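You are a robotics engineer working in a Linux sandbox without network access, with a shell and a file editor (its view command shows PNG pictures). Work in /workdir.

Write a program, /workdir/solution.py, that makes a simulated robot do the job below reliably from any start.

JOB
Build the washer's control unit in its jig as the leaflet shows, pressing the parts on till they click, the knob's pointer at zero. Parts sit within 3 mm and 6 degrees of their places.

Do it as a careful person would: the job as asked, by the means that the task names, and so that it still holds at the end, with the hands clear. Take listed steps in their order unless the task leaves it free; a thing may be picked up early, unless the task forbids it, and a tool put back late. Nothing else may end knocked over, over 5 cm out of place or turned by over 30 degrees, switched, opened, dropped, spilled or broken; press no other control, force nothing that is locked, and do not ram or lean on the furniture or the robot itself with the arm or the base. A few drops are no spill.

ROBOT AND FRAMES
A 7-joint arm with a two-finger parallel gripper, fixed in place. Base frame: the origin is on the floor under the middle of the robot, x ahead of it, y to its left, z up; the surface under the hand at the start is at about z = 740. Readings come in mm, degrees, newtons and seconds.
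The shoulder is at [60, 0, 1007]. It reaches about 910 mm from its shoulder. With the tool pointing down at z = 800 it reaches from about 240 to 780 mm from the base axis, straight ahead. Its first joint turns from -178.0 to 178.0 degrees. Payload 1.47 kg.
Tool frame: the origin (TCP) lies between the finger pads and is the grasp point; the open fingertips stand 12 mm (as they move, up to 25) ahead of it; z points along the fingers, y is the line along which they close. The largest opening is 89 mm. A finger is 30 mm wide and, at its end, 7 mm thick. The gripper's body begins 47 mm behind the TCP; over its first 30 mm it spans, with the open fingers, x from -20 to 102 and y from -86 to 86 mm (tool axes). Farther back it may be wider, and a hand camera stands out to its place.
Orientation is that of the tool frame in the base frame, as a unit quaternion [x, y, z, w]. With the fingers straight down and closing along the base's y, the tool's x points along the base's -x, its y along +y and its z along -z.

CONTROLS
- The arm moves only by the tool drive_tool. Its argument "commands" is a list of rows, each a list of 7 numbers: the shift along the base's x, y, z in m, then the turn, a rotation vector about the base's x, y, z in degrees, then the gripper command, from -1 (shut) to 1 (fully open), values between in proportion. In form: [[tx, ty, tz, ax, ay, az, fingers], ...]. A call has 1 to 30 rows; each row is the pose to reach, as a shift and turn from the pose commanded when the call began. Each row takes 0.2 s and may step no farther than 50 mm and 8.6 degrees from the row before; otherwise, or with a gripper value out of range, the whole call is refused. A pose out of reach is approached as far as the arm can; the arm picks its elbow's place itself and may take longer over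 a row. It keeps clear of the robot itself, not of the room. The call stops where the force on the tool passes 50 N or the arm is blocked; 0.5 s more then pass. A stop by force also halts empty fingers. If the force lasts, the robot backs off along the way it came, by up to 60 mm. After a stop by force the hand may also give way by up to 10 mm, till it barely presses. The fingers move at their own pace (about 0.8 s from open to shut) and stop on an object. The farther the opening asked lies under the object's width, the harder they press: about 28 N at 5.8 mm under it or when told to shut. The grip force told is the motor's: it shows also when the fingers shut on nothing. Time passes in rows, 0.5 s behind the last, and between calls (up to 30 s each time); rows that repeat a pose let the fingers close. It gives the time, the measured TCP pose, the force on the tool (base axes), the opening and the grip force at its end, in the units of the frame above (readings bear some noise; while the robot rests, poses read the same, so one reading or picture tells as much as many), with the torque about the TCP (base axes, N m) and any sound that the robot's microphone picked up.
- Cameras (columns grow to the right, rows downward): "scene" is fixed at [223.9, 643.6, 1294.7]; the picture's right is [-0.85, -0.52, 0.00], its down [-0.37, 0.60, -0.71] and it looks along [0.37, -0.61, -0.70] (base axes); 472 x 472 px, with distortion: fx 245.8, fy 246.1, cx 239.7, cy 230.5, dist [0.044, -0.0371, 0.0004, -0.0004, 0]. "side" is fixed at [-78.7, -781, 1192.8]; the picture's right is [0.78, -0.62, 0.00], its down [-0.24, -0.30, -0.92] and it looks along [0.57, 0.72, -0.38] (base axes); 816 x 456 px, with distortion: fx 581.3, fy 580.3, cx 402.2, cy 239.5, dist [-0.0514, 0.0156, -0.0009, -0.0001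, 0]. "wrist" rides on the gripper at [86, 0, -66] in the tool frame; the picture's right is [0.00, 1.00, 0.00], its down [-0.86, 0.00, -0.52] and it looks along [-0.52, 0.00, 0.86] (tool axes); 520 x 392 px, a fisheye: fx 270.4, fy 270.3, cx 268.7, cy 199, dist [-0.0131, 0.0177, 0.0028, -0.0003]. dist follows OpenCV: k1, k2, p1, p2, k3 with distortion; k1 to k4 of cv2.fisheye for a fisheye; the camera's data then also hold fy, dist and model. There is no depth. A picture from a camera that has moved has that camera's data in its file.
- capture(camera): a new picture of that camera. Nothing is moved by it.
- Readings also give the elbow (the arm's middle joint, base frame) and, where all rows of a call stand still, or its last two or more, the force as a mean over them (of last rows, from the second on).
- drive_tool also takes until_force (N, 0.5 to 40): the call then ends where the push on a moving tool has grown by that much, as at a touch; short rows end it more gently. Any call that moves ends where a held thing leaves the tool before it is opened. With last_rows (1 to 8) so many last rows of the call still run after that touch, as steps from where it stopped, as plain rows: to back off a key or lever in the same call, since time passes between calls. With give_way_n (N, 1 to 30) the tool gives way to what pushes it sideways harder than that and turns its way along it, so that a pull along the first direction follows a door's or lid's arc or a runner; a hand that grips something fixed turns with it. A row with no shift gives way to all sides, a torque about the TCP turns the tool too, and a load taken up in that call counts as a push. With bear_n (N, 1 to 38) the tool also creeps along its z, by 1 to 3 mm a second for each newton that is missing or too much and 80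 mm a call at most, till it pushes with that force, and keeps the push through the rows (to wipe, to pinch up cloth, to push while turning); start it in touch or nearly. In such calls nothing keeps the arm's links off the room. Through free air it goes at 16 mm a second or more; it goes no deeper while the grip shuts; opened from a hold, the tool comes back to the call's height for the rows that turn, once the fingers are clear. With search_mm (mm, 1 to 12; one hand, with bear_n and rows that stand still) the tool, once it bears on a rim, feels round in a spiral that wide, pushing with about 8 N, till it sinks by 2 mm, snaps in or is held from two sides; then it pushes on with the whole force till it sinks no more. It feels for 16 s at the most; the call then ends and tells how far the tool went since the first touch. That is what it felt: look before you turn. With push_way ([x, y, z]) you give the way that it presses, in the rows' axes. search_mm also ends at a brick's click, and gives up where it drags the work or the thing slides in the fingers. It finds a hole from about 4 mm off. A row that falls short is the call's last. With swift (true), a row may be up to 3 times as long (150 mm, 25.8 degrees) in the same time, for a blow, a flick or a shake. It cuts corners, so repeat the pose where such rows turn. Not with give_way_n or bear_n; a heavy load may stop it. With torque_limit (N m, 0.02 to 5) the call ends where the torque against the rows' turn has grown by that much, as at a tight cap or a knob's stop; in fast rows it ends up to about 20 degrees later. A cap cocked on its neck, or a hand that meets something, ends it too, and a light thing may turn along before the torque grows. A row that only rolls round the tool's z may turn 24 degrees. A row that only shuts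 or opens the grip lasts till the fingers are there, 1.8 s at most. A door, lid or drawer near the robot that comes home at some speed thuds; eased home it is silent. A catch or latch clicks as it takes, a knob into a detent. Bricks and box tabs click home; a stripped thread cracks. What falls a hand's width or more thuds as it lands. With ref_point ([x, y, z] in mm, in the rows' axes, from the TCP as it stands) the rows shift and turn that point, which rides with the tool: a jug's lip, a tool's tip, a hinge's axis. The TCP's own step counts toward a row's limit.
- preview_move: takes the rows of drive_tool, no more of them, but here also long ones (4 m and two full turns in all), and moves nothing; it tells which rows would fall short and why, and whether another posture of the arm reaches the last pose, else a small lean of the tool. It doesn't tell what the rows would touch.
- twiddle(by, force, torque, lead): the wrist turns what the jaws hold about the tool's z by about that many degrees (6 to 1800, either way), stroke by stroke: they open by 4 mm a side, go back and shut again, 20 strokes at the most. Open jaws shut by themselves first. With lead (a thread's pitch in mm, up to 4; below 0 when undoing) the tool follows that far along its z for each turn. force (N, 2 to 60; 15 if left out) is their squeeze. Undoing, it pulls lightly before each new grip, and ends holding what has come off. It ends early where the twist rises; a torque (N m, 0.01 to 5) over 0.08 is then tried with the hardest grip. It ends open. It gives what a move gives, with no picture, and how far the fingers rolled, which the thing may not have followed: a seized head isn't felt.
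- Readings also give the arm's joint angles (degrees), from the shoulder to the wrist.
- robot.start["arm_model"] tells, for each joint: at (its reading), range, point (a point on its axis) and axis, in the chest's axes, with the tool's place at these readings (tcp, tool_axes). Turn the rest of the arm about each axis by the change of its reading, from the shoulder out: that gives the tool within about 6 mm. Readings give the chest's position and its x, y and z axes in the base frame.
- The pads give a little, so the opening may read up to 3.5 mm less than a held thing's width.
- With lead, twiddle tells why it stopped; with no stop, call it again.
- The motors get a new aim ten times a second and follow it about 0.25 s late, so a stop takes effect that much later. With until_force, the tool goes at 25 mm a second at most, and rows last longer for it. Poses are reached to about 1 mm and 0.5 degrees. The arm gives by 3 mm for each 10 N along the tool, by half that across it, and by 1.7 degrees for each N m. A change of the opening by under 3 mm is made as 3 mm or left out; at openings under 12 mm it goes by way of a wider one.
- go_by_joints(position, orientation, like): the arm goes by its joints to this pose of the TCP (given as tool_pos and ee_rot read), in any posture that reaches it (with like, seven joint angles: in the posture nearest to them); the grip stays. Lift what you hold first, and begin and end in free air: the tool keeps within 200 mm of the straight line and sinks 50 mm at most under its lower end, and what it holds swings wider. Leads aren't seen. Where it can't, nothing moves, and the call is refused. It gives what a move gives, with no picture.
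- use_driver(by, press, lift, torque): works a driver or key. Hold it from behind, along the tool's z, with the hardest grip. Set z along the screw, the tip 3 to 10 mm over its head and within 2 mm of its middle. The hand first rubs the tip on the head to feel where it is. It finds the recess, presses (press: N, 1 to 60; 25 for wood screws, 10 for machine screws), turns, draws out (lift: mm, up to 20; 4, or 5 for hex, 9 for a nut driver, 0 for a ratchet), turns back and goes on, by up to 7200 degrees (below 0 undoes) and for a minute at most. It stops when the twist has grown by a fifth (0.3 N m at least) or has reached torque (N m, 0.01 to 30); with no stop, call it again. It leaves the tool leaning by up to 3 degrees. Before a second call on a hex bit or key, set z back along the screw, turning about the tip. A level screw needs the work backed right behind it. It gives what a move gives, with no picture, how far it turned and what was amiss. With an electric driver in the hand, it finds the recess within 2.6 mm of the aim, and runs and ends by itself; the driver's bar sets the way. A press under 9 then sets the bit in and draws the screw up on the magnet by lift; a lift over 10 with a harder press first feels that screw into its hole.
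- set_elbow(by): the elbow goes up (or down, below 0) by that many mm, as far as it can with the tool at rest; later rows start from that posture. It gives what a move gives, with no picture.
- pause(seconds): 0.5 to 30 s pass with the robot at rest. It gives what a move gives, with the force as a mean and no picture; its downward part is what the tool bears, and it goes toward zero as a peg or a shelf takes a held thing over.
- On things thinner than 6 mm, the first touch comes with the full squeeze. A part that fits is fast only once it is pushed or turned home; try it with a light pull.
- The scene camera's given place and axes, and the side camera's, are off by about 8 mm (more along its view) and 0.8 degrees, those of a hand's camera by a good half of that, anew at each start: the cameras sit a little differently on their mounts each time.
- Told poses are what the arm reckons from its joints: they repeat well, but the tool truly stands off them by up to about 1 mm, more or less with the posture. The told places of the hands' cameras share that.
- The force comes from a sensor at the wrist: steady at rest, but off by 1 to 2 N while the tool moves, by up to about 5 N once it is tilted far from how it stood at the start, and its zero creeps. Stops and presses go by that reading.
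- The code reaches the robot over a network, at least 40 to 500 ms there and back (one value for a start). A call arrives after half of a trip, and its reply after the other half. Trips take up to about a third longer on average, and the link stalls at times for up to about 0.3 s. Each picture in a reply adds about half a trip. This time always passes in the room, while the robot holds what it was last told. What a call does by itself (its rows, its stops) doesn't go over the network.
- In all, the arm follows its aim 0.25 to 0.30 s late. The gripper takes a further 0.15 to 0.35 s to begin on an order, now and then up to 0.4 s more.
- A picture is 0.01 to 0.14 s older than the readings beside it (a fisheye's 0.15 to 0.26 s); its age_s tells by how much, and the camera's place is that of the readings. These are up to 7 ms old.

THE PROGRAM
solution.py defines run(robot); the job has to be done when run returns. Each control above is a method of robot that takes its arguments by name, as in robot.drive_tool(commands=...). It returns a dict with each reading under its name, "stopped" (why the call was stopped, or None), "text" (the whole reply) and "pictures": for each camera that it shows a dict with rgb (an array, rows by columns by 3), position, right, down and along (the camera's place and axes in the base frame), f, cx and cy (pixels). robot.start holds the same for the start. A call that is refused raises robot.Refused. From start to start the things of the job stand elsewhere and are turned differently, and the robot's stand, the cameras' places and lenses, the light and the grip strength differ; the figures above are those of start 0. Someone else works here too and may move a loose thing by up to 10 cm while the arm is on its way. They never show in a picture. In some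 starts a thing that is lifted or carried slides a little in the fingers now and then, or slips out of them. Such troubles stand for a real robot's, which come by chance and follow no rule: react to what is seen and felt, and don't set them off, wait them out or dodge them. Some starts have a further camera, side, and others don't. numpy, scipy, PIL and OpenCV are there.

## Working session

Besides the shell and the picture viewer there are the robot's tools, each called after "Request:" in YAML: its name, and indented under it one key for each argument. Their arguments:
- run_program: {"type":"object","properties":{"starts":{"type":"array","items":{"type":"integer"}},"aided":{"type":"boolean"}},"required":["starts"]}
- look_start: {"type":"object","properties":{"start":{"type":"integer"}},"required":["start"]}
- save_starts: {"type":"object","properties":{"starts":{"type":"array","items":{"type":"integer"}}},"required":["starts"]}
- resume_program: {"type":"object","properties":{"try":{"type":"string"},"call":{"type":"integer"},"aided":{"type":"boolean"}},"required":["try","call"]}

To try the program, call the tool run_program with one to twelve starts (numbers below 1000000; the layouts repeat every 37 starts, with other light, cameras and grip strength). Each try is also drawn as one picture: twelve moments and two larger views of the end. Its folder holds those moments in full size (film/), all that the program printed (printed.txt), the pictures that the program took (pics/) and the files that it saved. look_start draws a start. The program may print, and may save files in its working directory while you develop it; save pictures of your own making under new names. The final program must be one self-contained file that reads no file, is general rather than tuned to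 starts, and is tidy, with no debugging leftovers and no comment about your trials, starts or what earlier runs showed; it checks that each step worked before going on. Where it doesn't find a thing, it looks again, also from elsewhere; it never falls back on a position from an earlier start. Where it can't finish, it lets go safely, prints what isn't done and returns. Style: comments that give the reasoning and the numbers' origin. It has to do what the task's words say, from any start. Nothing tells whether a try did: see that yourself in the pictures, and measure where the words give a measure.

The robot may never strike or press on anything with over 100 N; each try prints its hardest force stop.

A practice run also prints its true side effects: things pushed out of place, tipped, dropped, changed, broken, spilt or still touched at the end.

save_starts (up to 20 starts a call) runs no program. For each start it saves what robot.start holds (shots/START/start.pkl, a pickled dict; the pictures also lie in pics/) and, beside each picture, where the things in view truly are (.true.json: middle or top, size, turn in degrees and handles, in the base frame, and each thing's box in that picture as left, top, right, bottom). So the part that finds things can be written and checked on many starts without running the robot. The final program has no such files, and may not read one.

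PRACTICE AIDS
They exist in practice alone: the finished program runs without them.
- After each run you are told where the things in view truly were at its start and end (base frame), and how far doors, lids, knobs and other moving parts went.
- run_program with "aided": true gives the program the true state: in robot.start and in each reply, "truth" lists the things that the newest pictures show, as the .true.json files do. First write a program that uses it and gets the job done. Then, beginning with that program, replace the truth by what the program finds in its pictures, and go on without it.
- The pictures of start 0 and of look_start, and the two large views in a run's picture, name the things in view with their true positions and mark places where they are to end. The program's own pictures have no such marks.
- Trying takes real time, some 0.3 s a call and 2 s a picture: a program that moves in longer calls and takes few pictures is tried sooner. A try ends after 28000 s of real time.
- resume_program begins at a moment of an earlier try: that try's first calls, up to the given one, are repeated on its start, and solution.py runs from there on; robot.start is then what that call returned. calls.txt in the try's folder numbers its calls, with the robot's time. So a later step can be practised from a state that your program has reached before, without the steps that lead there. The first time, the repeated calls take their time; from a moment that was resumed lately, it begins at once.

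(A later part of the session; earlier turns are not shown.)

```bash
cd /workdir; cat src/e_fit.py src/f_parts.py
```

```text
# ---------------------------------------------------------------- fitting shapes to pictures

class Edges:
    """A shape's edges as predicted in one view, and where the picture really has them."""

    STEP = 0.5      # pixels between the samples across an edge
    FAINT = 3.0     # tone steps per pixel that grain and soft shadows reach

    def __init__(self, view, shape, frame, reach, covers=()):
        points, tangents, number, brighter = shape.edges(apply(inverse(frame), view.eye))
        world = apply(frame, points)
        seen = view.shows(world, 0.5)
        for cover, where in covers:
            to_cover = inverse(where)
            seen &= ~cover.hides(apply(to_cover, view.eye), apply(to_cover, world), 0.5)
        pixels = view.project(world)
        along = (view.project(world + 0.1 * tangents @ frame[:3, :3].T) - pixels) * 10
        stretch = np.linalg.norm(along, axis=1)
        # An edge that points at the camera shrinks to nothing and tells nothing.
        scale = view.focal[0] / np.linalg.norm(world - view.eye, axis=1)
        seen &= stretch > 0.25 * scale
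        self.view, self.points, self.number, self.brighter = view, points[seen], number[seen], brighter[seen]
        self.normals = along[seen, ::-1] / stretch[seen, None] * (1, -1)
        self.pixels, self.reach = pixels[seen], reach
        self.foreshortening = np.minimum(1, stretch[seen] / scale[seen])
        self.tolerance = np.maximum(0.9, 0.4 * scale[seen])     # the blur, or the 0.4 mm to which the shapes are known
        if len(self.points):
            self.contrast = self.contrast_across()
            self.offset, self.strength = self.nearest_edge()
            self.weight = self.foreshortening / (1 + (1.5 * self.FAINT / self.strength) ** 2)

    def contrast_across(self):
        """For each sample, the picture's slope at each step from -reach to +reach."""
        across = np.arange(-self.reach - self.STEP, self.reach + 1.5 * self.STEP, self.STEP)
        profile = self.view.sample(self.pixels[:, None] + across[None, :, None] * self.normals[:, None])
        slope = profile[:, 2:] - profile[:, :-2]
        # Averaging with the neighbours on the same edge lifts faint edges out of the grain.
        total, count = slope.copy(), np.ones(len(slope))
        for k in (1, 2):
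            near = np.linalg.norm(self.pixels[k:] - self.pixels[:-k], axis=1) < 12
            same = (self.number[k:] == self.number[:-k]) & near
            total[k:] += slope[:-k] * same[:, None, None]
            total[:-k] += slope[k:] * same[:, None, None]
            count[k:] += same
            count[:-k] += same
        slope = total / count[:, None, None]
        # Shadows change the brightness alone, so a change of colour counts double.
        grey = slope.mean(2, keepdims=True)
        size = np.sqrt(grey[..., 0] ** 2 + 4 * ((slope - grey) ** 2).mean(2))
        return size * (grey[..., 0] * self.brighter[:, None] >= 0)

    def nearest_edge(self):
        """The offset and strength of the peak of contrast that is both near and clear."""
        size = self.contrast
        inner, across = size[:, 1:-1], np.arange(1, size.shape[1] - 1) * self.STEP - self.reach
        peak = (inner >= size[:, :-2]) & (inner >= size[:, 2:])
        merit = peak * inner / (inner + 2 * self.FAINT) * np.exp(-0.5 * (across / (0.8 * self.reach)) ** 2)
        best, row = merit.argmax(1), np.arange(len(size))
        left, middle, right = size[row, best], size[row, best + 1], size[row, best + 2]
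        fraction = np.clip(0.5 * (left - right) / np.minimum(left - 2 * middle + right, -1e-6), -0.5, 0.5)
        return across[best] + fraction * self.STEP, middle * (merit.max(1) > 0) + 1e-6

    def travel(self, frame, camera=None):
        """How many pixels each sample moves across its edge if the shape is at this frame."""
        return ((self.view.project(apply(frame, self.points), camera) - self.pixels) * self.normals).sum(1)

    def misses(self, frame, camera=None):
        return self.travel(frame, camera) - self.offset

    def support(self, frame):
        """For each sample, how well (0 to 1) the picture bears the edge out."""
        return np.exp(-0.5 * (self.misses(frame) / self.tolerance) ** 2) / (1 + (self.FAINT / self.strength) ** 2)


def slopes_of(function, state):
    base = function(state)
    return base, np.stack([(function(state + probe) - base) / 0.01 for probe in np.eye(len(state)) * 0.01], 1)


def robust_step(misses, weight, state, spread, softness):
    """Gauss-Newton on edge misses: outliers fade out, and the spread holds the state near zero."""
    base, slopes = slopes_of(misses, state)
    step = np.zeros(len(state))
    for _ in range(4):
        trust = weight / (1 + ((base + slopes @ step) / softness) ** 2) ** 2
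        normal = slopes.T @ (slopes * trust[:, None]) + np.diag(1 / spread ** 2)
        step = -np.linalg.solve(normal, slopes.T @ (trust * base) + state / spread ** 2)
    return state + step


def fit(view, shape, frame, play, axes=np.eye(3), covers=()):
    """Moves a shape till its edges match the picture. Returns its frame and the support (0 to 1).

    play tells how far it may shift along and turn about the given axes, which pass
    through its origin; up to three of the six may be other than zero.
    """
    free, pivot = np.flatnonzero(play), pose(frame[:3, 3], axes)
    play = np.array(play, float)[free]

    def moved(state):
        step = np.zeros(6)
        step[free] = state
        return nudged(pivot, step) @ inverse(pivot) @ frame

    # Parallel edges a few pixels apart make false matches, so a grid of
    # poses, about a pixel apart, is tried first.
    edges = Edges(view, shape, frame, 24, covers)
    if len(edges.points) < 12:
        return frame, 0.0
    some = slice(None, None, len(edges.points) // 400 + 1)
    slopes = slopes_of(lambda state: edges.travel(moved(state)), 0 * play)[1][some]
    counts = np.clip(np.percentile(np.abs(slopes), 90, axis=0) * play, 1, 12).astype(int)
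    grid = np.array(list(product(*(np.linspace(-p, p, 2 * n + 1) for p, n in zip(play, counts)))))
    column = np.clip(np.rint((slopes @ grid.T + edges.reach) / edges.STEP), 0, edges.contrast.shape[1] - 1)
    merit = edges.contrast[some] / (edges.contrast[some] + 2 * edges.FAINT)
    merit = np.average(np.take_along_axis(merit, column.astype(int), 1), 0, edges.foreshortening[some])
    # The slight pull to the middle settles the directions that no edge tells about.
    state = grid[(merit - 0.01 * np.abs(grid / play).sum(1)).argmax()]

    for reach in (3, 2, 2):
        edges = Edges(view, shape, moved(state), reach, covers)
        if len(edges.points) < 12:
            return frame, 0.0
        state = robust_step(lambda s: edges.misses(moved(s)), edges.weight, state, play, reach / 2.5)
    # A long part's sides fit however far it is shifted along them, so each
    # direction is judged by the edges that tell about it, and the worst counts.
    telling = slopes_of(lambda s: edges.travel(moved(s)), state)[1] ** 2 * edges.foreshortening[:, None] + 1e-9
    return moved(state), float((edges.support(moved(state)) @ telling / telling.sum(0)).min())


def fit_mount(views, shape, frame):
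    """The camera's mounting error, and the flat pose of a shape, from views of it from several sides.

    Returns both and the support.
    """
    frames = []
    for view in views:
        rough = fit(view, shape, frame, (16, 16, 0, 0, 0, 3))[0]
        frames.append(fit(view, shape, rough, (4, 4, 12, 0, 0, 0))[0])
    state = np.zeros(9)
    spread = np.array([6, 6, 6, 0.6, 0.6, 0.6, 10, 10, 2])    # the task's figures, and the survey's error
    mount = lambda s: nudged(np.eye(4), s[:6])
    placed = lambda s: nudged(frame, (s[6], s[7], 0, 0, 0, s[8]))
    for reach, softness in ((3, 30), (4, 2), (3, 1.2), (2, 0.8), (2, 0.8)):
        edges = [Edges(view, shape, where, reach) for view, where in zip(views, frames)]
        edges = [e for e in edges if len(e.points)]
        state = robust_step(lambda s: np.concatenate([e.misses(placed(s), e.view.told @ mount(s)) for e in edges]),
                            np.concatenate([e.weight for e in edges]), state, spread, softness)
        frames = [placed(state)] * len(views)
        for view in views:
            view.remount(mount(state))
    return mount(state), placed(state), float(np.concatenate([e.support(placed(state)) for e in edges]).mean())


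def fit_askew(views, shape, frame):
    """Fits all six degrees of freedom to pictures from several sides. Returns the frame and the support."""
    frames = [fit(view, shape, frame, (10, 8, 0, 0, 0, 3), frame[:3, :3])[0] for view in views]
    state, spread = np.zeros(6), np.array([20, 20, 10, 8, 5, 6])
    for reach, softness in ((3, 30), (5, 3), (4, 2), (3, 1.2), (2, 0.8)):
        edges = [e for e in (Edges(view, shape, where, reach) for view, where in zip(views, frames)) if len(e.points)]
        if not edges:
            return frame, 0.0
        state = robust_step(lambda s: np.concatenate([e.misses(nudged(frame, s)) for e in edges]),
                            np.concatenate([e.weight for e in edges]), state, spread, softness)
        frames = [nudged(frame, state)] * len(views)
    return frames[0], float(np.concatenate([e.support(frames[0]) for e in edges]).mean())


# ---------------------------------------------------------------- the kit
# The sizes were measured on the parts, in pictures from several sides. Each
# frame has its origin under the middle of the thing and the axes of the built
# unit: x to the right as seen from the jig's label, y to the rear, z up.

def jig_shape():
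    shape = Shape(2).box(0, 0, 299.4, 114, 0, 8).rectangle(0, -49.7, 100, 12, 8)
    shape.box(136.3, 0, 11.8, 84.2, 8, 20)
    for i, j in CORNERS:
        shape.circle(141 * i, 48.2 * j, 8, 9).box(121.3 * i, 35.9 * j, 18, 12.4, 8, 20)
    for side in (-1, 1):
        shape.box(-136.3, 25.05 * side, 11.8, 34.1, 8, 20)      # the notch for the tab lies between
        shape.line((112.2 * side, -29, 11), (112.2 * side, 29, 11))
    return shape


def housing_shape():
    shape = Shape(2).box(0, 0, 259.4, 59.4, 0, 10.5, hollow=True).box(-139.2, 0, 19, 12, 1.5, 9.3)
    # The top of the lip catches more light than what lies on either side of it.
    shape.rectangle(0, 0, 251.4, 51.5, 16.4, 1).rectangle(0, 0, 247.4, 47.6, 16.4, -1)
    for side in (-1, 1):
        shape.solid(0, 24.8 * side, 251.4, 2, 0, 16.4).solid(124.7 * side, 0, 2, 51.5, 0, 16.4)
        for x in (37, 43, 109, 115):        # the edges of the ribs that bear the board
            shape.line((x * side, -23, 6), (x * side, 23, 6))
    return shape


def board_shape():
    shape = Shape(1.5).solid(0, 0, 229, 46, 0, 2).box(-41.5, 0, 23, 22, 2, 20)
    shape.outline([(-122.75, -23), (122.75, -23), (122.75, 23), (-114.75, 23), (-122.75, 15)], 2)
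    shape.drum(-109, 0, 7.5, 2, 6).box(-74, 0, 12, 12, 2, 6).box(0, 0, 32, 10, 2, 6).drum(38, 0, 7.5, 2, 6)
    for x in (62, 86, 110):
        shape.box(x, 0, 8, 12, 2, 6)
    return shape


def fascia_shape():
    shape = Shape(1.5).box(0, 0, 259, 59, 0, 19.7).circle(-74, 0, 11, 19.2, -1)
    shape.circle(-74, 0, 30.8, 24, -1).rectangle(0, 0, 39.2, 17, 24, -1)      # the rims for ring and bezel
    for x in (-114, 46, 68, 90, 112):       # the rings printed round the buttons, 1 mm wide
        shape.circle(x, 0, 16.1, 19.7, 1).circle(x, 0, 18.1, 19.7, -1)
    return shape


def display_shape():
    shape = Shape().box(0, 0, 43.6, 21.7, 0, 17)
    for x in (-13.9, -5, 5, 13.9):
        shape.rectangle(x, 0, 6.2, 12.4, 17)
    return shape


@dataclass(eq=False)
class Kind:
    """A kind of part."""
    name: str
    shape: Shape
    size: tuple             # length, width and height
    tint: tuple             # blueness, greenness and brightness against the mat
    period: float           # the turn after which it looks and fits the same; 0: any turn
    tips: float             # how high over its foot the fingertips stay, to clear what surrounds its seat
    round: bool = False
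    body: tuple = None      # what the fingers take, if not the whole: middle x, length, width, height
    mark: tuple = None      # a point and its tint, which tell one end from the other
    socket: tuple = None    # length and width of the hollow in its foot

    def __post_init__(self):
        self.body = self.body or (0, *self.size)
        self.long = self.size[0] > 200
        self.points = np.vstack(self.shape.points)
        if self.socket and self.round:
            self.shape.circle(0, 0, self.socket[0], 0, 1)
        elif self.socket:
            self.shape.rectangle(0, 0, *self.socket, 0, 1)

    def loop(self, length, width, z):
        """Points round the part's axis: on a circle if it is round, else on a rectangle."""
        rays = np.array([direction(yaw) for yaw in range(0, 360, 15)])
        if not self.round:
            rays /= np.abs(rays).max(1, keepdims=True)
        return rays * (length / 2, width / 2, 0) + z * UP


def cap(colour, tint):
    return Kind(f'{colour} cap', Shape(0.7).drum(0, 0, 13.9, 0.4, 12, bevel=1), (14.1, 14.1, 12), tint, 0, 2.5,
                round=True, socket=(5.7, 5.7))


JIG = Kind('jig', jig_shape(), (299.4, 114, 20), (-0.45, 0, 0.3), 360, 0,
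           mark=((42, -49.7, 8), (-1.6, 0.4, 0.2)))     # its yellow label
HOUSING = Kind('housing', housing_shape(), (259.4, 59.4, 16.4), (-0.38, 0, 0.25), 360, 2,
               body=(0, 259.4, 59.4, 10.5), mark=((-141, 0, 9), (-0.37, 0, -0.5)))      # its tab
BOARD = Kind('circuit board', board_shape(), (245.5, 46, 20), (-0.3, 0.5, -0.2), 360, 6,
             body=(-41.5, 23, 22, 20), mark=((-41.5, 7, 20), (-1.6, 0.4, 0.1)))         # its transformer
FASCIA = Kind('fascia', fascia_shape(), (259, 59, 27), (-0.42, 0, 0.7), 360, 4,
              body=(0, 259, 59, 19.7), mark=((-74, 0, 19), (-0.35, 0, -0.8)))           # its hole for the shaft
CAPACITOR = Kind('capacitor', Shape(0.7).drum(0, 0, 15.7, 0, 17.4, bevel=1.7),
                 (16, 16, 17.5), (-0.28, -0.3, 0), 0, 8.5, round=True, socket=(7.4, 7.4))
SELECTOR = Kind('selector switch', Shape(0.7).box(0, 0, 22, 22, 0, 14).drum(0, 0, 5.8, 14, 36),
                (22, 22, 36), (-0.55, 0.03, 0.5), 90, 4, body=(0, 22, 22, 14))
DISPLAY = Kind('display module', display_shape(), (43.6, 21.7, 17), (-0.42, 0, -0.55), 180, 6, socket=(32.3, 10.5))
BUZZER = Kind('buzzer', Shape(0.7).drum(0, 0, 12.7, 0, 14.7, bevel=0.5).circle(0, 0, 2.7, 14.7, 1),
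              (12.6, 12.6, 14.7), (-0.37, 0, -0.75), 0, 5, round=True, socket=(7.7, 7.7))
RELAY = Kind('relay', Shape(0.7).box(0, 0, 15, 19, 0, 16.8), (15, 19, 16.8), (-1.65, 0.03, -0.05), 180, 8,
             socket=(8.2, 12.3))
RING = Kind('dial ring', Shape().drum(0, 0, 43.5, 0, 8.8).circle(0, 0, 35.4, 8.8),
            (43.5, 43.5, 8.8), (-0.4, 0, 0.2), 0, 1.8, round=True)
BEZEL = Kind('display bezel', Shape().box(0, 0, 49.8, 27.7, 0, 8.9).rectangle(0, 0, 38.2, 16.3, 8.9),
             (49.8, 27.7, 8.9), (-0.36, 0, -0.7), 180, 1.8, socket=(44.4, 22.5))
KNOB = Kind('programme knob', Shape().drum(0, 0, 27.2, 0.3, 24, bevel=1.4).rectangle(0, 7.1, 2.3, 10.1, 24.2, -1),
            (27.2, 27.2, 24), (-0.42, 0, 0.7), 360, 11, round=True,
            mark=((0, 8, 24), (-1.0, -0.25, 0.2)), socket=(6, 6))                       # its pointer
RED_CAP = cap('red', (-1.35, -0.45, -0.25))
GREY_CAP = cap('grey', (-0.37, 0, 0.12))
GREEN_CAP = cap('green', (-0.1, 0.6, -0.25))

# The leaflet stands on the bench like an easel: 420 mm wide, 315 mm up its
# face, leaning back by 32 degrees. Its frame is at the middle of its foot.
LEAFLET_LEAN = spin(x=-32)
LEAFLET = Shape(3).line((-210, 0, 1), (210, 0, 1))
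LEAFLET.line((-210, 0, 1), apply(LEAFLET_LEAN, (-210, 0, 120))).line((210, 0, 1), apply(LEAFLET_LEAN, (210, 0, 120)))

# The leaflet's steps: each part, what it goes onto, and its seat there (x and height).
STEPS = (
    (HOUSING, JIG, 0, 11), (BOARD, HOUSING, 0, 6),
    (CAPACITOR, BOARD, -109, 2), (SELECTOR, BOARD, -74, 2),
    (DISPLAY, BOARD, 0, 2), (BUZZER, BOARD, 38, 2),
    (RELAY, BOARD, 62, 2), (RELAY, BOARD, 86, 2), (RELAY, BOARD, 110, 2),
    (FASCIA, HOUSING, 0, 11.3),
    (RING, FASCIA, -74, 20), (BEZEL, FASCIA, 0, 20), (KNOB, FASCIA, -74, 20.7),
    (RED_CAP, FASCIA, -114, 20), (GREY_CAP, FASCIA, 46, 20), (GREY_CAP, FASCIA, 68, 20),
    (GREY_CAP, FASCIA, 90, 20), (GREEN_CAP, FASCIA, 112, 20))
SMALL_KINDS = tuple(dict.fromkeys(step[0] for step in STEPS if not step[0].long))
```

```bash
cd /workdir; cat src/g_bench.py
```

```text
# ---------------------------------------------------------------- what lies on the bench

def chroma(tints):
    return np.hypot(tints[..., 0], 1.5 * tints[..., 1])


def foreign(tints):
    """Which tints, taken against the mat, are not the mat's.

    Grey differs from the blue by 0.37; shadows darken the mat by up to 0.5.
    """
    return (chroma(tints) > 0.17) | (np.abs(tints[..., 2]) > 0.6)


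def misfit(tints, tint):
    """How unlike a tint others are; about 1 for the same paint. Strong colours vary more."""
    spread = 0.07 + 0.2 * np.abs(np.hypot(tint[0] + 0.4, tint[1]))
    return np.linalg.norm((tints - tint) / (spread, spread, 0.3), axis=-1)


@dataclass(eq=False)
class Thing:
    kind: Kind
    frame: np.ndarray
    belief: float = 1.0         # 0: something is there, but a close look did not bear out what
    distance: float = 0.0       # from the camera, when it was fitted
    shape: Shape = None         # its own, with all that has been fitted onto it

    def __post_init__(self):
        self.shape = self.shape or self.kind.shape

    @property
    def middle(self):
        return apply(self.frame, (0, 0, self.kind.body[3] / 2))

    @property
    def points(self):
        return apply(self.frame, self.kind.points)

    @property
    def upright(self):
        return self.frame[2, 2] > 0.9

    @property
    def bulk(self):
        length, width, height = self.kind.size
        tab = 19 if self.kind is HOUSING else 0
        return Bulk(self.frame @ shift(-tab / 2, 0, height / 2), np.array([length + tab, width, height]) / 2,
                    self.kind.round)

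    @property
    def solids(self):
        """Its bulk in detail."""
        boxes = [Bulk(self.frame @ pose(np.mean(box, 0)), np.ptp(box, axis=0) / 2) for box in self.shape.boxes]
        return boxes + [Bulk(self.frame @ shift(x, y, (low + high) / 2), np.array([radius, radius, (high - low) / 2]), True)
                        for x, y, radius, low, high in self.shape.drums]

    def overturned(self):
        """Its frame with top and foot exchanged."""
        return self.frame @ shift(z=self.kind.size[2]) @ spin(x=180)

    def grounded(self):
        """Its frame, turned as it is, with its middle over the origin and its lowest point at height zero."""
        return shift(*-self.middle[:2], -self.points[:, 2].min()) @ self.frame


def rests(kind):
    """The ways in which a small part can lie: its frame, the period of its yaw, and how likely that is."""
    ways = [(np.eye(4), kind.period, 1.0)]
    if kind.socket:     # the selector can't stand on its shaft, and the ring looks the same either way up
        ways.append((spin(x=180), 0 if kind.round else 180, 0.75))
    if kind.round or kind.size[0] < 40:     # display and bezel are too slim to stay on end
        ways.append((spin(y=90), 360, 1.0 if kind is SELECTOR else 0.75))
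    if kind.size[0] != kind.size[1]:
        ways.append((spin(y=90) @ spin(z=90), 360, 0.75))
    return [(Thing(kind, turned).grounded(), period, chance) for turned, period, chance in ways]


class Plan:
    """The bench from above, pieced together from the nearest picture of each cell. Known bulks are left blank."""

    CELL = 4.0

    def __init__(self, views, middle, half, z, known=()):
        steps = np.arange(-half, half, self.CELL)
        self.cells = np.stack(np.broadcast_arrays(middle[0] + steps, middle[1] + steps[:, None], z), -1)
        self.tints = np.zeros(self.cells.shape, np.float32)
        nearest = np.full(self.cells.shape[:2], 700.0)
        for view in views:
            distance = np.linalg.norm(self.cells - view.eye, axis=-1)
            better = distance < nearest
            better[better] = view.shows(self.cells[better], 4)
            self.tints[better] = view.sample(view.project(self.cells), view.tints)[better]
            nearest[better] = distance[better]
        for bulk in known:
            nearest[bulk.distances(self.cells) < 6] = 700
        self.mat = np.float32((nearest < 700) * np.where(foreign(self.tints), -1, 1))

    def alike(self, tint):
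        """1 for cells of this tint, 0.3 for other things, -1 for the mat and 0 where nothing was seen."""
        likeness = np.maximum(np.exp(-0.25 * misfit(self.tints, tint) ** 2), 0.3)
        return np.float32(likeness * (self.mat < 0) - (self.mat > 0))

    def match(self, patches, period):
        """The flat frame at which the patches (map, x, y, length, width) have the best mean, and that mean."""
        steps = np.arange(-72, 73) * self.CELL
        offsets = np.stack(np.meshgrid(steps, steps), -1)
        best = (-2.0, None)
        for yaw in range(0, period, 3):
            local = offsets @ turn((0, 0, yaw))[:2, :2]
            kernels = {}
            for values, x, y, length, width in patches:
                inside = np.all(np.abs(local - (x, y)) <= (length / 2, width / 2), axis=-1)
                kernels.setdefault(id(values), [values, 0])[1] += inside / inside.sum() / len(patches)
            score = sum(cv2.filter2D(values, -1, kernel, borderType=cv2.BORDER_CONSTANT)
                        for values, kernel in kernels.values())
            if score.max() > best[0]:
                best = (float(score.max()), flat(*self.cells.reshape(-1, 3)[score.argmax()], yaw))
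        return best[1], best[0]

    def strip(self, kind):
        """The best match for a long thing: its paint, with mat all round."""
        length, width, _ = kind.size
        patches = [(self.alike(kind.tint), 0, 0, length - 8, width - 8)] * 4
        for side in (-1, 1):
            patches += [(self.mat, 0, side * (width / 2 + 14), length, 12),
                        (self.mat, side * (length / 2 + 20), 0, 24, width)]
        return self.match(patches, 180)

    def outline(self):
        """The mat's outline: the hull of its largest piece."""
        _, labels, stats, _ = cv2.connectedComponentsWithStats(
            cv2.erode(np.uint8(self.mat > 0), np.ones((3, 3))))
        return ConvexHull(self.cells[labels == 1 + stats[1:, 4].argmax()][:, :2]).equations


class Bench:
    """What is known of the bench: its height, the jig, the leaflet and the loose parts."""

    def __init__(self, level):
        self.level = level
        self.mat = self.edge = self.jig = self.leaflet = None
        self.things = []

    def furniture(self, jig=True):
        fixed = []
        if self.leaflet is not None:
            fixed.append(Bulk(self.leaflet @ LEAFLET_LEAN @ shift(0, 90, 155), np.array([218, 96, 168])))
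        if jig and self.jig is not None:
            # The jig's plate, its blocks, and the room for the unit.
            fixed += [Bulk(self.jig @ shift(z=half[2]), np.array(half))
                      for half in ((149.7, 57, 4.5), (142.2, 42.1, 10), (130, 30, 34))]
        return fixed

    def large(self):
        return self.furniture() + [thing.bulk for thing in self.things if thing.kind.long]

    def on_mat(self, points, margin=0.0):
        return (points[..., :2] @ self.edge[:, :2].T + self.edge[:, 2]).max(-1) <= -margin

    def learn_mat(self, views):
        """The mat is the bluest large area; green and purple things are left out first."""
        tints = np.vstack([view.tints[:240:4, ::4].reshape(-1, 3) for view in views])
        tints = tints[np.abs(tints[:, 1]) < 0.1]
        self.mat = np.median(tints[tints[:, 0] > np.percentile(tints[:, 0], 80)], 0)
        for _ in range(3):
            self.mat = np.median(tints[np.linalg.norm((tints - self.mat)[:, :2], axis=1) < 0.12], 0)

    def balance(self, view):
        """Takes a picture's tints against the mat in it: the exposure changes from one to the next."""
        same = np.linalg.norm((view.tints - self.mat)[..., :2], axis=-1) < 0.12
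        view.tints = view.tints - np.float32(np.median(view.tints[same], 0) if same.sum() > 2000 else self.mat)
        return view

    # ------------------------------------------------------------ the large things

    def find_long(self, kind, plan, views):
        """A long thing: a strip of its paint, borne out by its edges."""
        frame, score = plan.strip(kind)
        frame[2, 3] = self.level
        ends = [Thing(kind, *self.refit(kind.shape, frame @ spin(z=turned), views, (14, 10, 0, 0, 0, 4)))
                for turned in (0, 180)]
        thing = max(ends, key=lambda end: end.belief * self.marked(end, views, 6))
        return thing if score > 0.6 and thing.belief > 0.2 or score > 0.35 and thing.belief > 0.4 else None

    def find_leaflet(self, plan, views):
        """The leaflet's foot: 420 mm of paper with mat in front of it and at both ends."""
        paper = -plan.mat
        frame, score = plan.match([(paper, -105, 16, 210, 24), (paper, 105, 16, 210, 24), (plan.mat, 0, -16, 420, 24),
                                   (plan.mat, -238, 6, 32, 24), (plan.mat, 238, 6, 32, 24)], 360)
        frame[2, 3] = self.level
        return self.refit(LEAFLET, frame, views, (16, 10, 0, 0, 0, 4))[0] if score > 0.7 else None

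    @staticmethod
    def refit(shape, frame, views, play):
        """Fits a shape in the picture that shows the most of it, from nearest."""
        points = apply(frame, np.vstack(shape.points)[::9])
        view = max(views, key=lambda view: view.shows(points).mean() - np.linalg.norm(view.eye - frame[:3, 3]) / 1000)
        return fit(view, shape, frame, play, frame[:3, :3])

    @staticmethod
    def marked(thing, views, play):
        """From 1 if the nearest picture shows a thing's mark within the play of its place, down to 0.4 if not."""
        point, tint = thing.kind.mark
        around = apply(thing.frame, point + lattice(*[np.linspace(-play, play, 9)] * 2, (0,)))
        views = [view for view in views if view.shows(around).all()]
        if not views:
            return 0.7
        view = min(views, key=lambda view: np.linalg.norm(view.eye - around[0]))
        unlike = np.percentile(misfit(view.sample(view.project(around)[None], view.tints)[0], tint), 5)
        return 0.4 + 0.6 * np.exp(-0.1 * unlike ** 2)

    # ------------------------------------------------------------ the small parts

    def blind(self, view, bulks):
        """The mask of where a picture can't show the mat: beyond its edge, and behind the fingers and the bulks."""
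        rows, columns = view.rgb.shape[:2]
        points = view.on_level(lattice(range(0, rows, 2), range(0, columns, 2), (0,))[:, 1::-1], self.level)
        clear = self.on_mat(points)
        clear[clear] = view.shows(points[clear], 2.5)
        for bulk in bulks:
            clear[clear] = ~bulk.hides(view.eye, points[clear], 3)
        return ~clear.reshape(-1, len(range(0, columns, 2))).repeat(2, 0).repeat(2, 1)[:rows, :columns]

    def update(self, view, others=()):
        """Brings the loose parts up to date with a picture. Others, from other sides, help to tell top from foot."""
        stuff = foreign(view.tints)
        not_mat = np.float32(grown(stuff | self.blind(view, self.furniture()), 2))
        self.things = [thing for thing in self.things
                       if view.sample(view.project(thing.points)[None], not_mat).mean() > 0.5]
        blind = self.blind(view, self.large())
        for spot, distance in self.spots(view, stuff & ~blind, blind):
            shadows = {thing: view.silhouette(thing.points) for thing in self.things if not thing.kind.long}
            known = [thing for thing, mask in shadows.items() if (mask & spot).sum() > 0.1 * mask.sum()]
            explained = grown(sum((shadows[thing] for thing in known), 0 * spot), 3)
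            stray = (spot & ~explained).sum() > max(25, 0.15 * spot.sum())
            # A part is fitted anew only if it has moved or is now seen from much nearer.
            thing = None
            if len(known) < 2 and (stray or any(other.distance > 1.2 * distance for other in known)):
                thing = self.recognise(view, spot, blind, others)
            if thing and (stray or thing.belief > 0.6 * min(known[0].belief, 0.6)):
                self.things = [other for other in self.things if other not in known]
            else:
                thing = known and stray and self.recognise(view, spot & ~explained, blind | explained, others)
            if thing:
                thing.distance = distance
                self.things.append(thing)

    def spots(self, view, stuff, blind):
        """The patches that are the size of a small part or two and lie mostly in open mat, with their distances."""
        _, labels, stats, _ = cv2.connectedComponentsWithStats(np.uint8(stuff))
        for label in np.flatnonzero((stats[:, 4] > 25) & (stats[:, 4] < 20000)):
            spot = labels == label
            points = view.on_level(pixels_of(spot), self.level + 8)
            distance = np.linalg.norm(points.mean(0) - view.eye)
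            if (5 < np.linalg.norm(points - points.mean(0), axis=1).max() < 65 and distance < 520
                    and blind[grown(spot, 1) & ~spot].mean() < 0.35):
                yield spot, distance

    def recognise(self, view, spot, blind, others=()):
        """The kind and pose that explain a spot best, by its paint, its outline and its edges; or None."""
        depth = cv2.distanceTransform(np.uint8(spot), cv2.DIST_L2, 3)
        tint = view.tints[depth >= min(2.5, 0.6 * depth.max())].mean(0)
        if chroma(tint) > 0.5:
            # The blur spreads a strong colour; the true outline is where it has faded to less than half.
            spot = spot & (chroma(view.tints) > 0.45 * chroma(tint))
        filled = view.silhouette(view.on_level(pixels_of(spot), self.level)) & ~blind
        centre = centre_of(filled)

        def centre_on_spot(thing):
            height = thing.middle[2]
            thing.frame[:3, 3] += view.on_level(centre, height) - thing.middle
            for _ in range(2):
                own = centre_of(view.silhouette(thing.points[::2]) & ~blind, centre)
                thing.frame[:3, 3] += view.on_level(centre, height) - view.on_level(own, height)
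            return thing

        def likeness(thing, play):
            own = view.silhouette(thing.points[::2]) & ~blind
            mark = self.marked(thing, [view], play) if thing.kind.mark and thing.upright else 1
            return np.count_nonzero(own & filled) / np.count_nonzero(own | filled) * mark * thing.belief

        guesses = []
        for kind in SMALL_KINDS:
            paint = np.exp(-0.04 * misfit(tint, kind.tint) ** 2)
            for rest, period, chance in rests(kind) if paint > 0.6 else ():
                turned = [centre_on_spot(Thing(kind, flat(0, 0, self.level, yaw) @ rest, paint * chance))
                          for yaw in range(0, period or 1, 30)]
                guesses += sorted(((likeness(guess, 2), guess, period) for guess in turned), key=itemgetter(0))[-4:]
        # Fitting takes time, so it is done only for the guesses that cover the spot about as well as the best.
        least = max([0.2] + [0.5 * score for score, _, _ in guesses])
        found = []
        for score, guess, period in guesses:
            if score > least:
                guess.frame, support = fit(view, guess.kind.shape, guess.frame, (3, 3, 0, 0, 0, 16 if period else 0))
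                also = [other for other in others if other.shows(guess.points[::5]).all()]
                supports = [support] + [fit(other, guess.kind.shape, guess.frame, (1.5, 1.5, 0, 0, 0, 0))[1] for other in also]
                # The socket tells top from foot; where neither end shows well, the better one is not marked down.
                twin = Thing(guess.kind, guess.overturned())
                ends = [np.prod([self.right_end(thing, each) for each in (view, *also)]) for thing in (guess, twin)]
                guess.belief = np.mean(supports) * likeness(guess, 1) * ends[0] / min(1, max(ends))
                # The more pictures there are, the more their edges count.
                found.append((guess.belief * np.mean(supports) ** (len(also) / 2), guess))
        return max((each for each in found if each[1].belief > 0.25), key=itemgetter(0), default=(0, None))[1]

    @staticmethod
    def right_end(thing, view):
        """How much likelier a pose gets by whether the end that faces the camera shows a socket.

        A socket is darker than its rim by 0.4 to 2 in brightness, the middle of a top by 0.2 at most.
        """
        kind, eye = thing.kind, apply(inverse(thing.frame), view.eye)
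        foot = eye[2] < 0
        if not kind.socket or not view.shows(thing.points[::5]).all():
            return 1.0

        def brightness(size):
            points = apply(thing.frame, kind.loop(*size, 0 if foot else kind.size[2]))
            return view.sample(view.project(points)[None], view.tints)[0, :, 2]

        socket = np.array(kind.socket)
        inside = np.r_[brightness(0.3 * socket), brightness(socket - 2)]
        darker = np.median(brightness((socket + kind.size[:2]) / 2)) - np.percentile(inside, 20)
        facing = np.interp(abs(eye[2]) / np.linalg.norm(eye), (0.15, 0.35), (0, 1))
        return np.interp(darker, (0.2, 0.45), (0.4, 1.5) if foot else (1, 0.4)) ** facing

    # ------------------------------------------------------------ a part that has fallen onto something

    def changes(self, view, before):
        """The mask of what a picture shows on and by the jig that an earlier one from the same pose did not."""
        rows, columns = view.rgb.shape[:2]
        points = view.on_level(np.dstack(np.meshgrid(range(columns), range(rows))), self.level + 20)
        then = before.sample(before.project(points), before.tints)
        # The unit's play and the arm's friction shift things by up to 2 pixels.
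        around = np.ones((5, 5))
        beyond = np.maximum(view.tints - cv2.dilate(then, around), cv2.erode(then, around) - view.tints)
        mask = (beyond > (0.08, 0.06, 0.12)).any(-1) & foreign(view.tints)
        mask &= (np.abs(apply(inverse(self.jig), points)[..., :2]) < (290, 190)).all(-1)
        for thing in self.things:
            mask &= ~grown(view.silhouette(thing.points), 4)
        return mask

    def patches(self, view, before):
        """The three largest patches of change, with their holes filled and the thin lines of shifted edges left out."""
        mask = cv2.morphologyEx(np.uint8(self.changes(view, before)), cv2.MORPH_OPEN, np.ones((3, 3))) > 0
        labels = cv2.connectedComponents(np.uint8(grown(mask, 2)))[1] * mask
        sizes = np.bincount(labels[mask], minlength=1)
        return [view.silhouette(view.on_level(pixels_of(labels == label), self.level))
                for label in np.argsort(-sizes)[:3] if sizes[label] > 25]

    def footprint(self, views, befores):
        """Where two pictures of the jig agree that a small thing has come to lie: points at its mid-height, or None."""
        found = []
        for masks in product(*map(self.patches, views, befores)) if len(views) == len(befores) == 2 else ():
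            # The sight lines through the two patches' middles pass closest at the thing's.
            heights = self.level + np.arange(6.0, 80)[:, None]
            lines = [view.on_level(centre_of(mask), heights) for view, mask in zip(views, masks)]
            apart = np.linalg.norm(lines[0] - lines[1], axis=1)
            cells = np.mean(lines, 0)[apart.argmin()] + lattice(range(-36, 37, 2), range(-36, 37, 2), (0,))
            shares = [view.sample(view.project(cells)[None], np.float32(mask))[0] for view, mask in zip(views, masks)]
            cells = cells[np.minimum(*shares) > 0.5]
            if apart.min() < 10 and len(cells) > 15:        # half of what the buzzer, the smallest part, covers
                found.append(cells)
        return max(found, key=len, default=None)

    def evidence(self, kind, view, before):
        """For each pixel, how much it speaks for a part of this kind: its paint, where it was not before."""
        new = ~self.blind(view, self.large())
        if before is not None:
            new |= self.changes(view, before)
        likeness = np.exp(-0.1 * misfit(view.tints, kind.tint) ** 2)
        return np.float32(np.where(foreign(view.tints), likeness - 1 + 1.3 * new, -1))

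    def cover(self, kind, views, befores, point):
        """The frame near a point at which a long part's top covers the most evidence; good to about 5 mm.

        Six degrees of freedom are too many for a grid: the best of random poses are varied, ever less.
        """
        maps = [self.evidence(kind, view, before) for view, before in zip_longest(views, befores)]
        top = lattice(np.linspace(-0.48, 0.48, 24), np.linspace(-0.42, 0.42, 5), (0,)) * kind.size
        top[:, 2] = 2 if kind is BOARD else kind.body[3]
        random = np.random.default_rng(0)
        states = (*point[:2], self.level + 25, 0, 0, 0) + random.uniform(-1, 1, (3000, 6)) * (150, 150, 25, 10, 6, 90)
        for generation in range(10):
            turns = Rotation.from_euler('xyz', states[:, 3:], degrees=True).as_matrix()
            points, scores = top @ turns.transpose(0, 2, 1) + states[:, None, :3], 0
            for view, values in zip(views, maps):
                rays = view.eye - points
                size = np.sqrt(np.abs((rays * turns[:, None, :, 2]).sum(-1)) / np.linalg.norm(rays, axis=-1) ** 3)
                seen = view.shows(points.reshape(-1, 3)).reshape(size.shape)
                scores += (view.sample(view.project(points), values) * seen * size).mean(1)
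            best = states[np.argsort(-scores)[:30]]
            varied = best.repeat(20, 0) + random.normal(size=(600, 6)) * (20, 20, 10, 8, 4, 6) * 0.75 ** generation
            states = np.vstack([best, varied])
            states[:, 2], states[:, 3] = states[:, 2].clip(self.level, self.level + 60), states[:, 3].clip(-35, 35)
        return pose(best[0, :3], turns[scores.argmax()])

    def find_askew(self, kind, frame, views):
        """A long part that lies roughly at a frame, perhaps with one end or side propped up; or None."""
        ends = []
        for turned in (0, 180):
            thing = Thing(kind, frame @ spin(z=turned), 0)
            # Height and roll are the least sure, and neighbouring edges trap the fit: it gets a few jolts.
            for jolt in (shift(), shift(z=8), spin(x=12), spin(x=-12), shift(z=-8)):
                jolted = Thing(kind, *fit_askew(views, kind.shape, thing.frame @ jolt))
                thing = max(thing, jolted, key=lambda each: each.belief)
            ends.append(thing)
        thing = max(ends, key=lambda end: end.belief * self.marked(end, views, 3))
        return thing if thing.belief > 0.45 and thing.frame[2, 2] > 0.8 else None
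```

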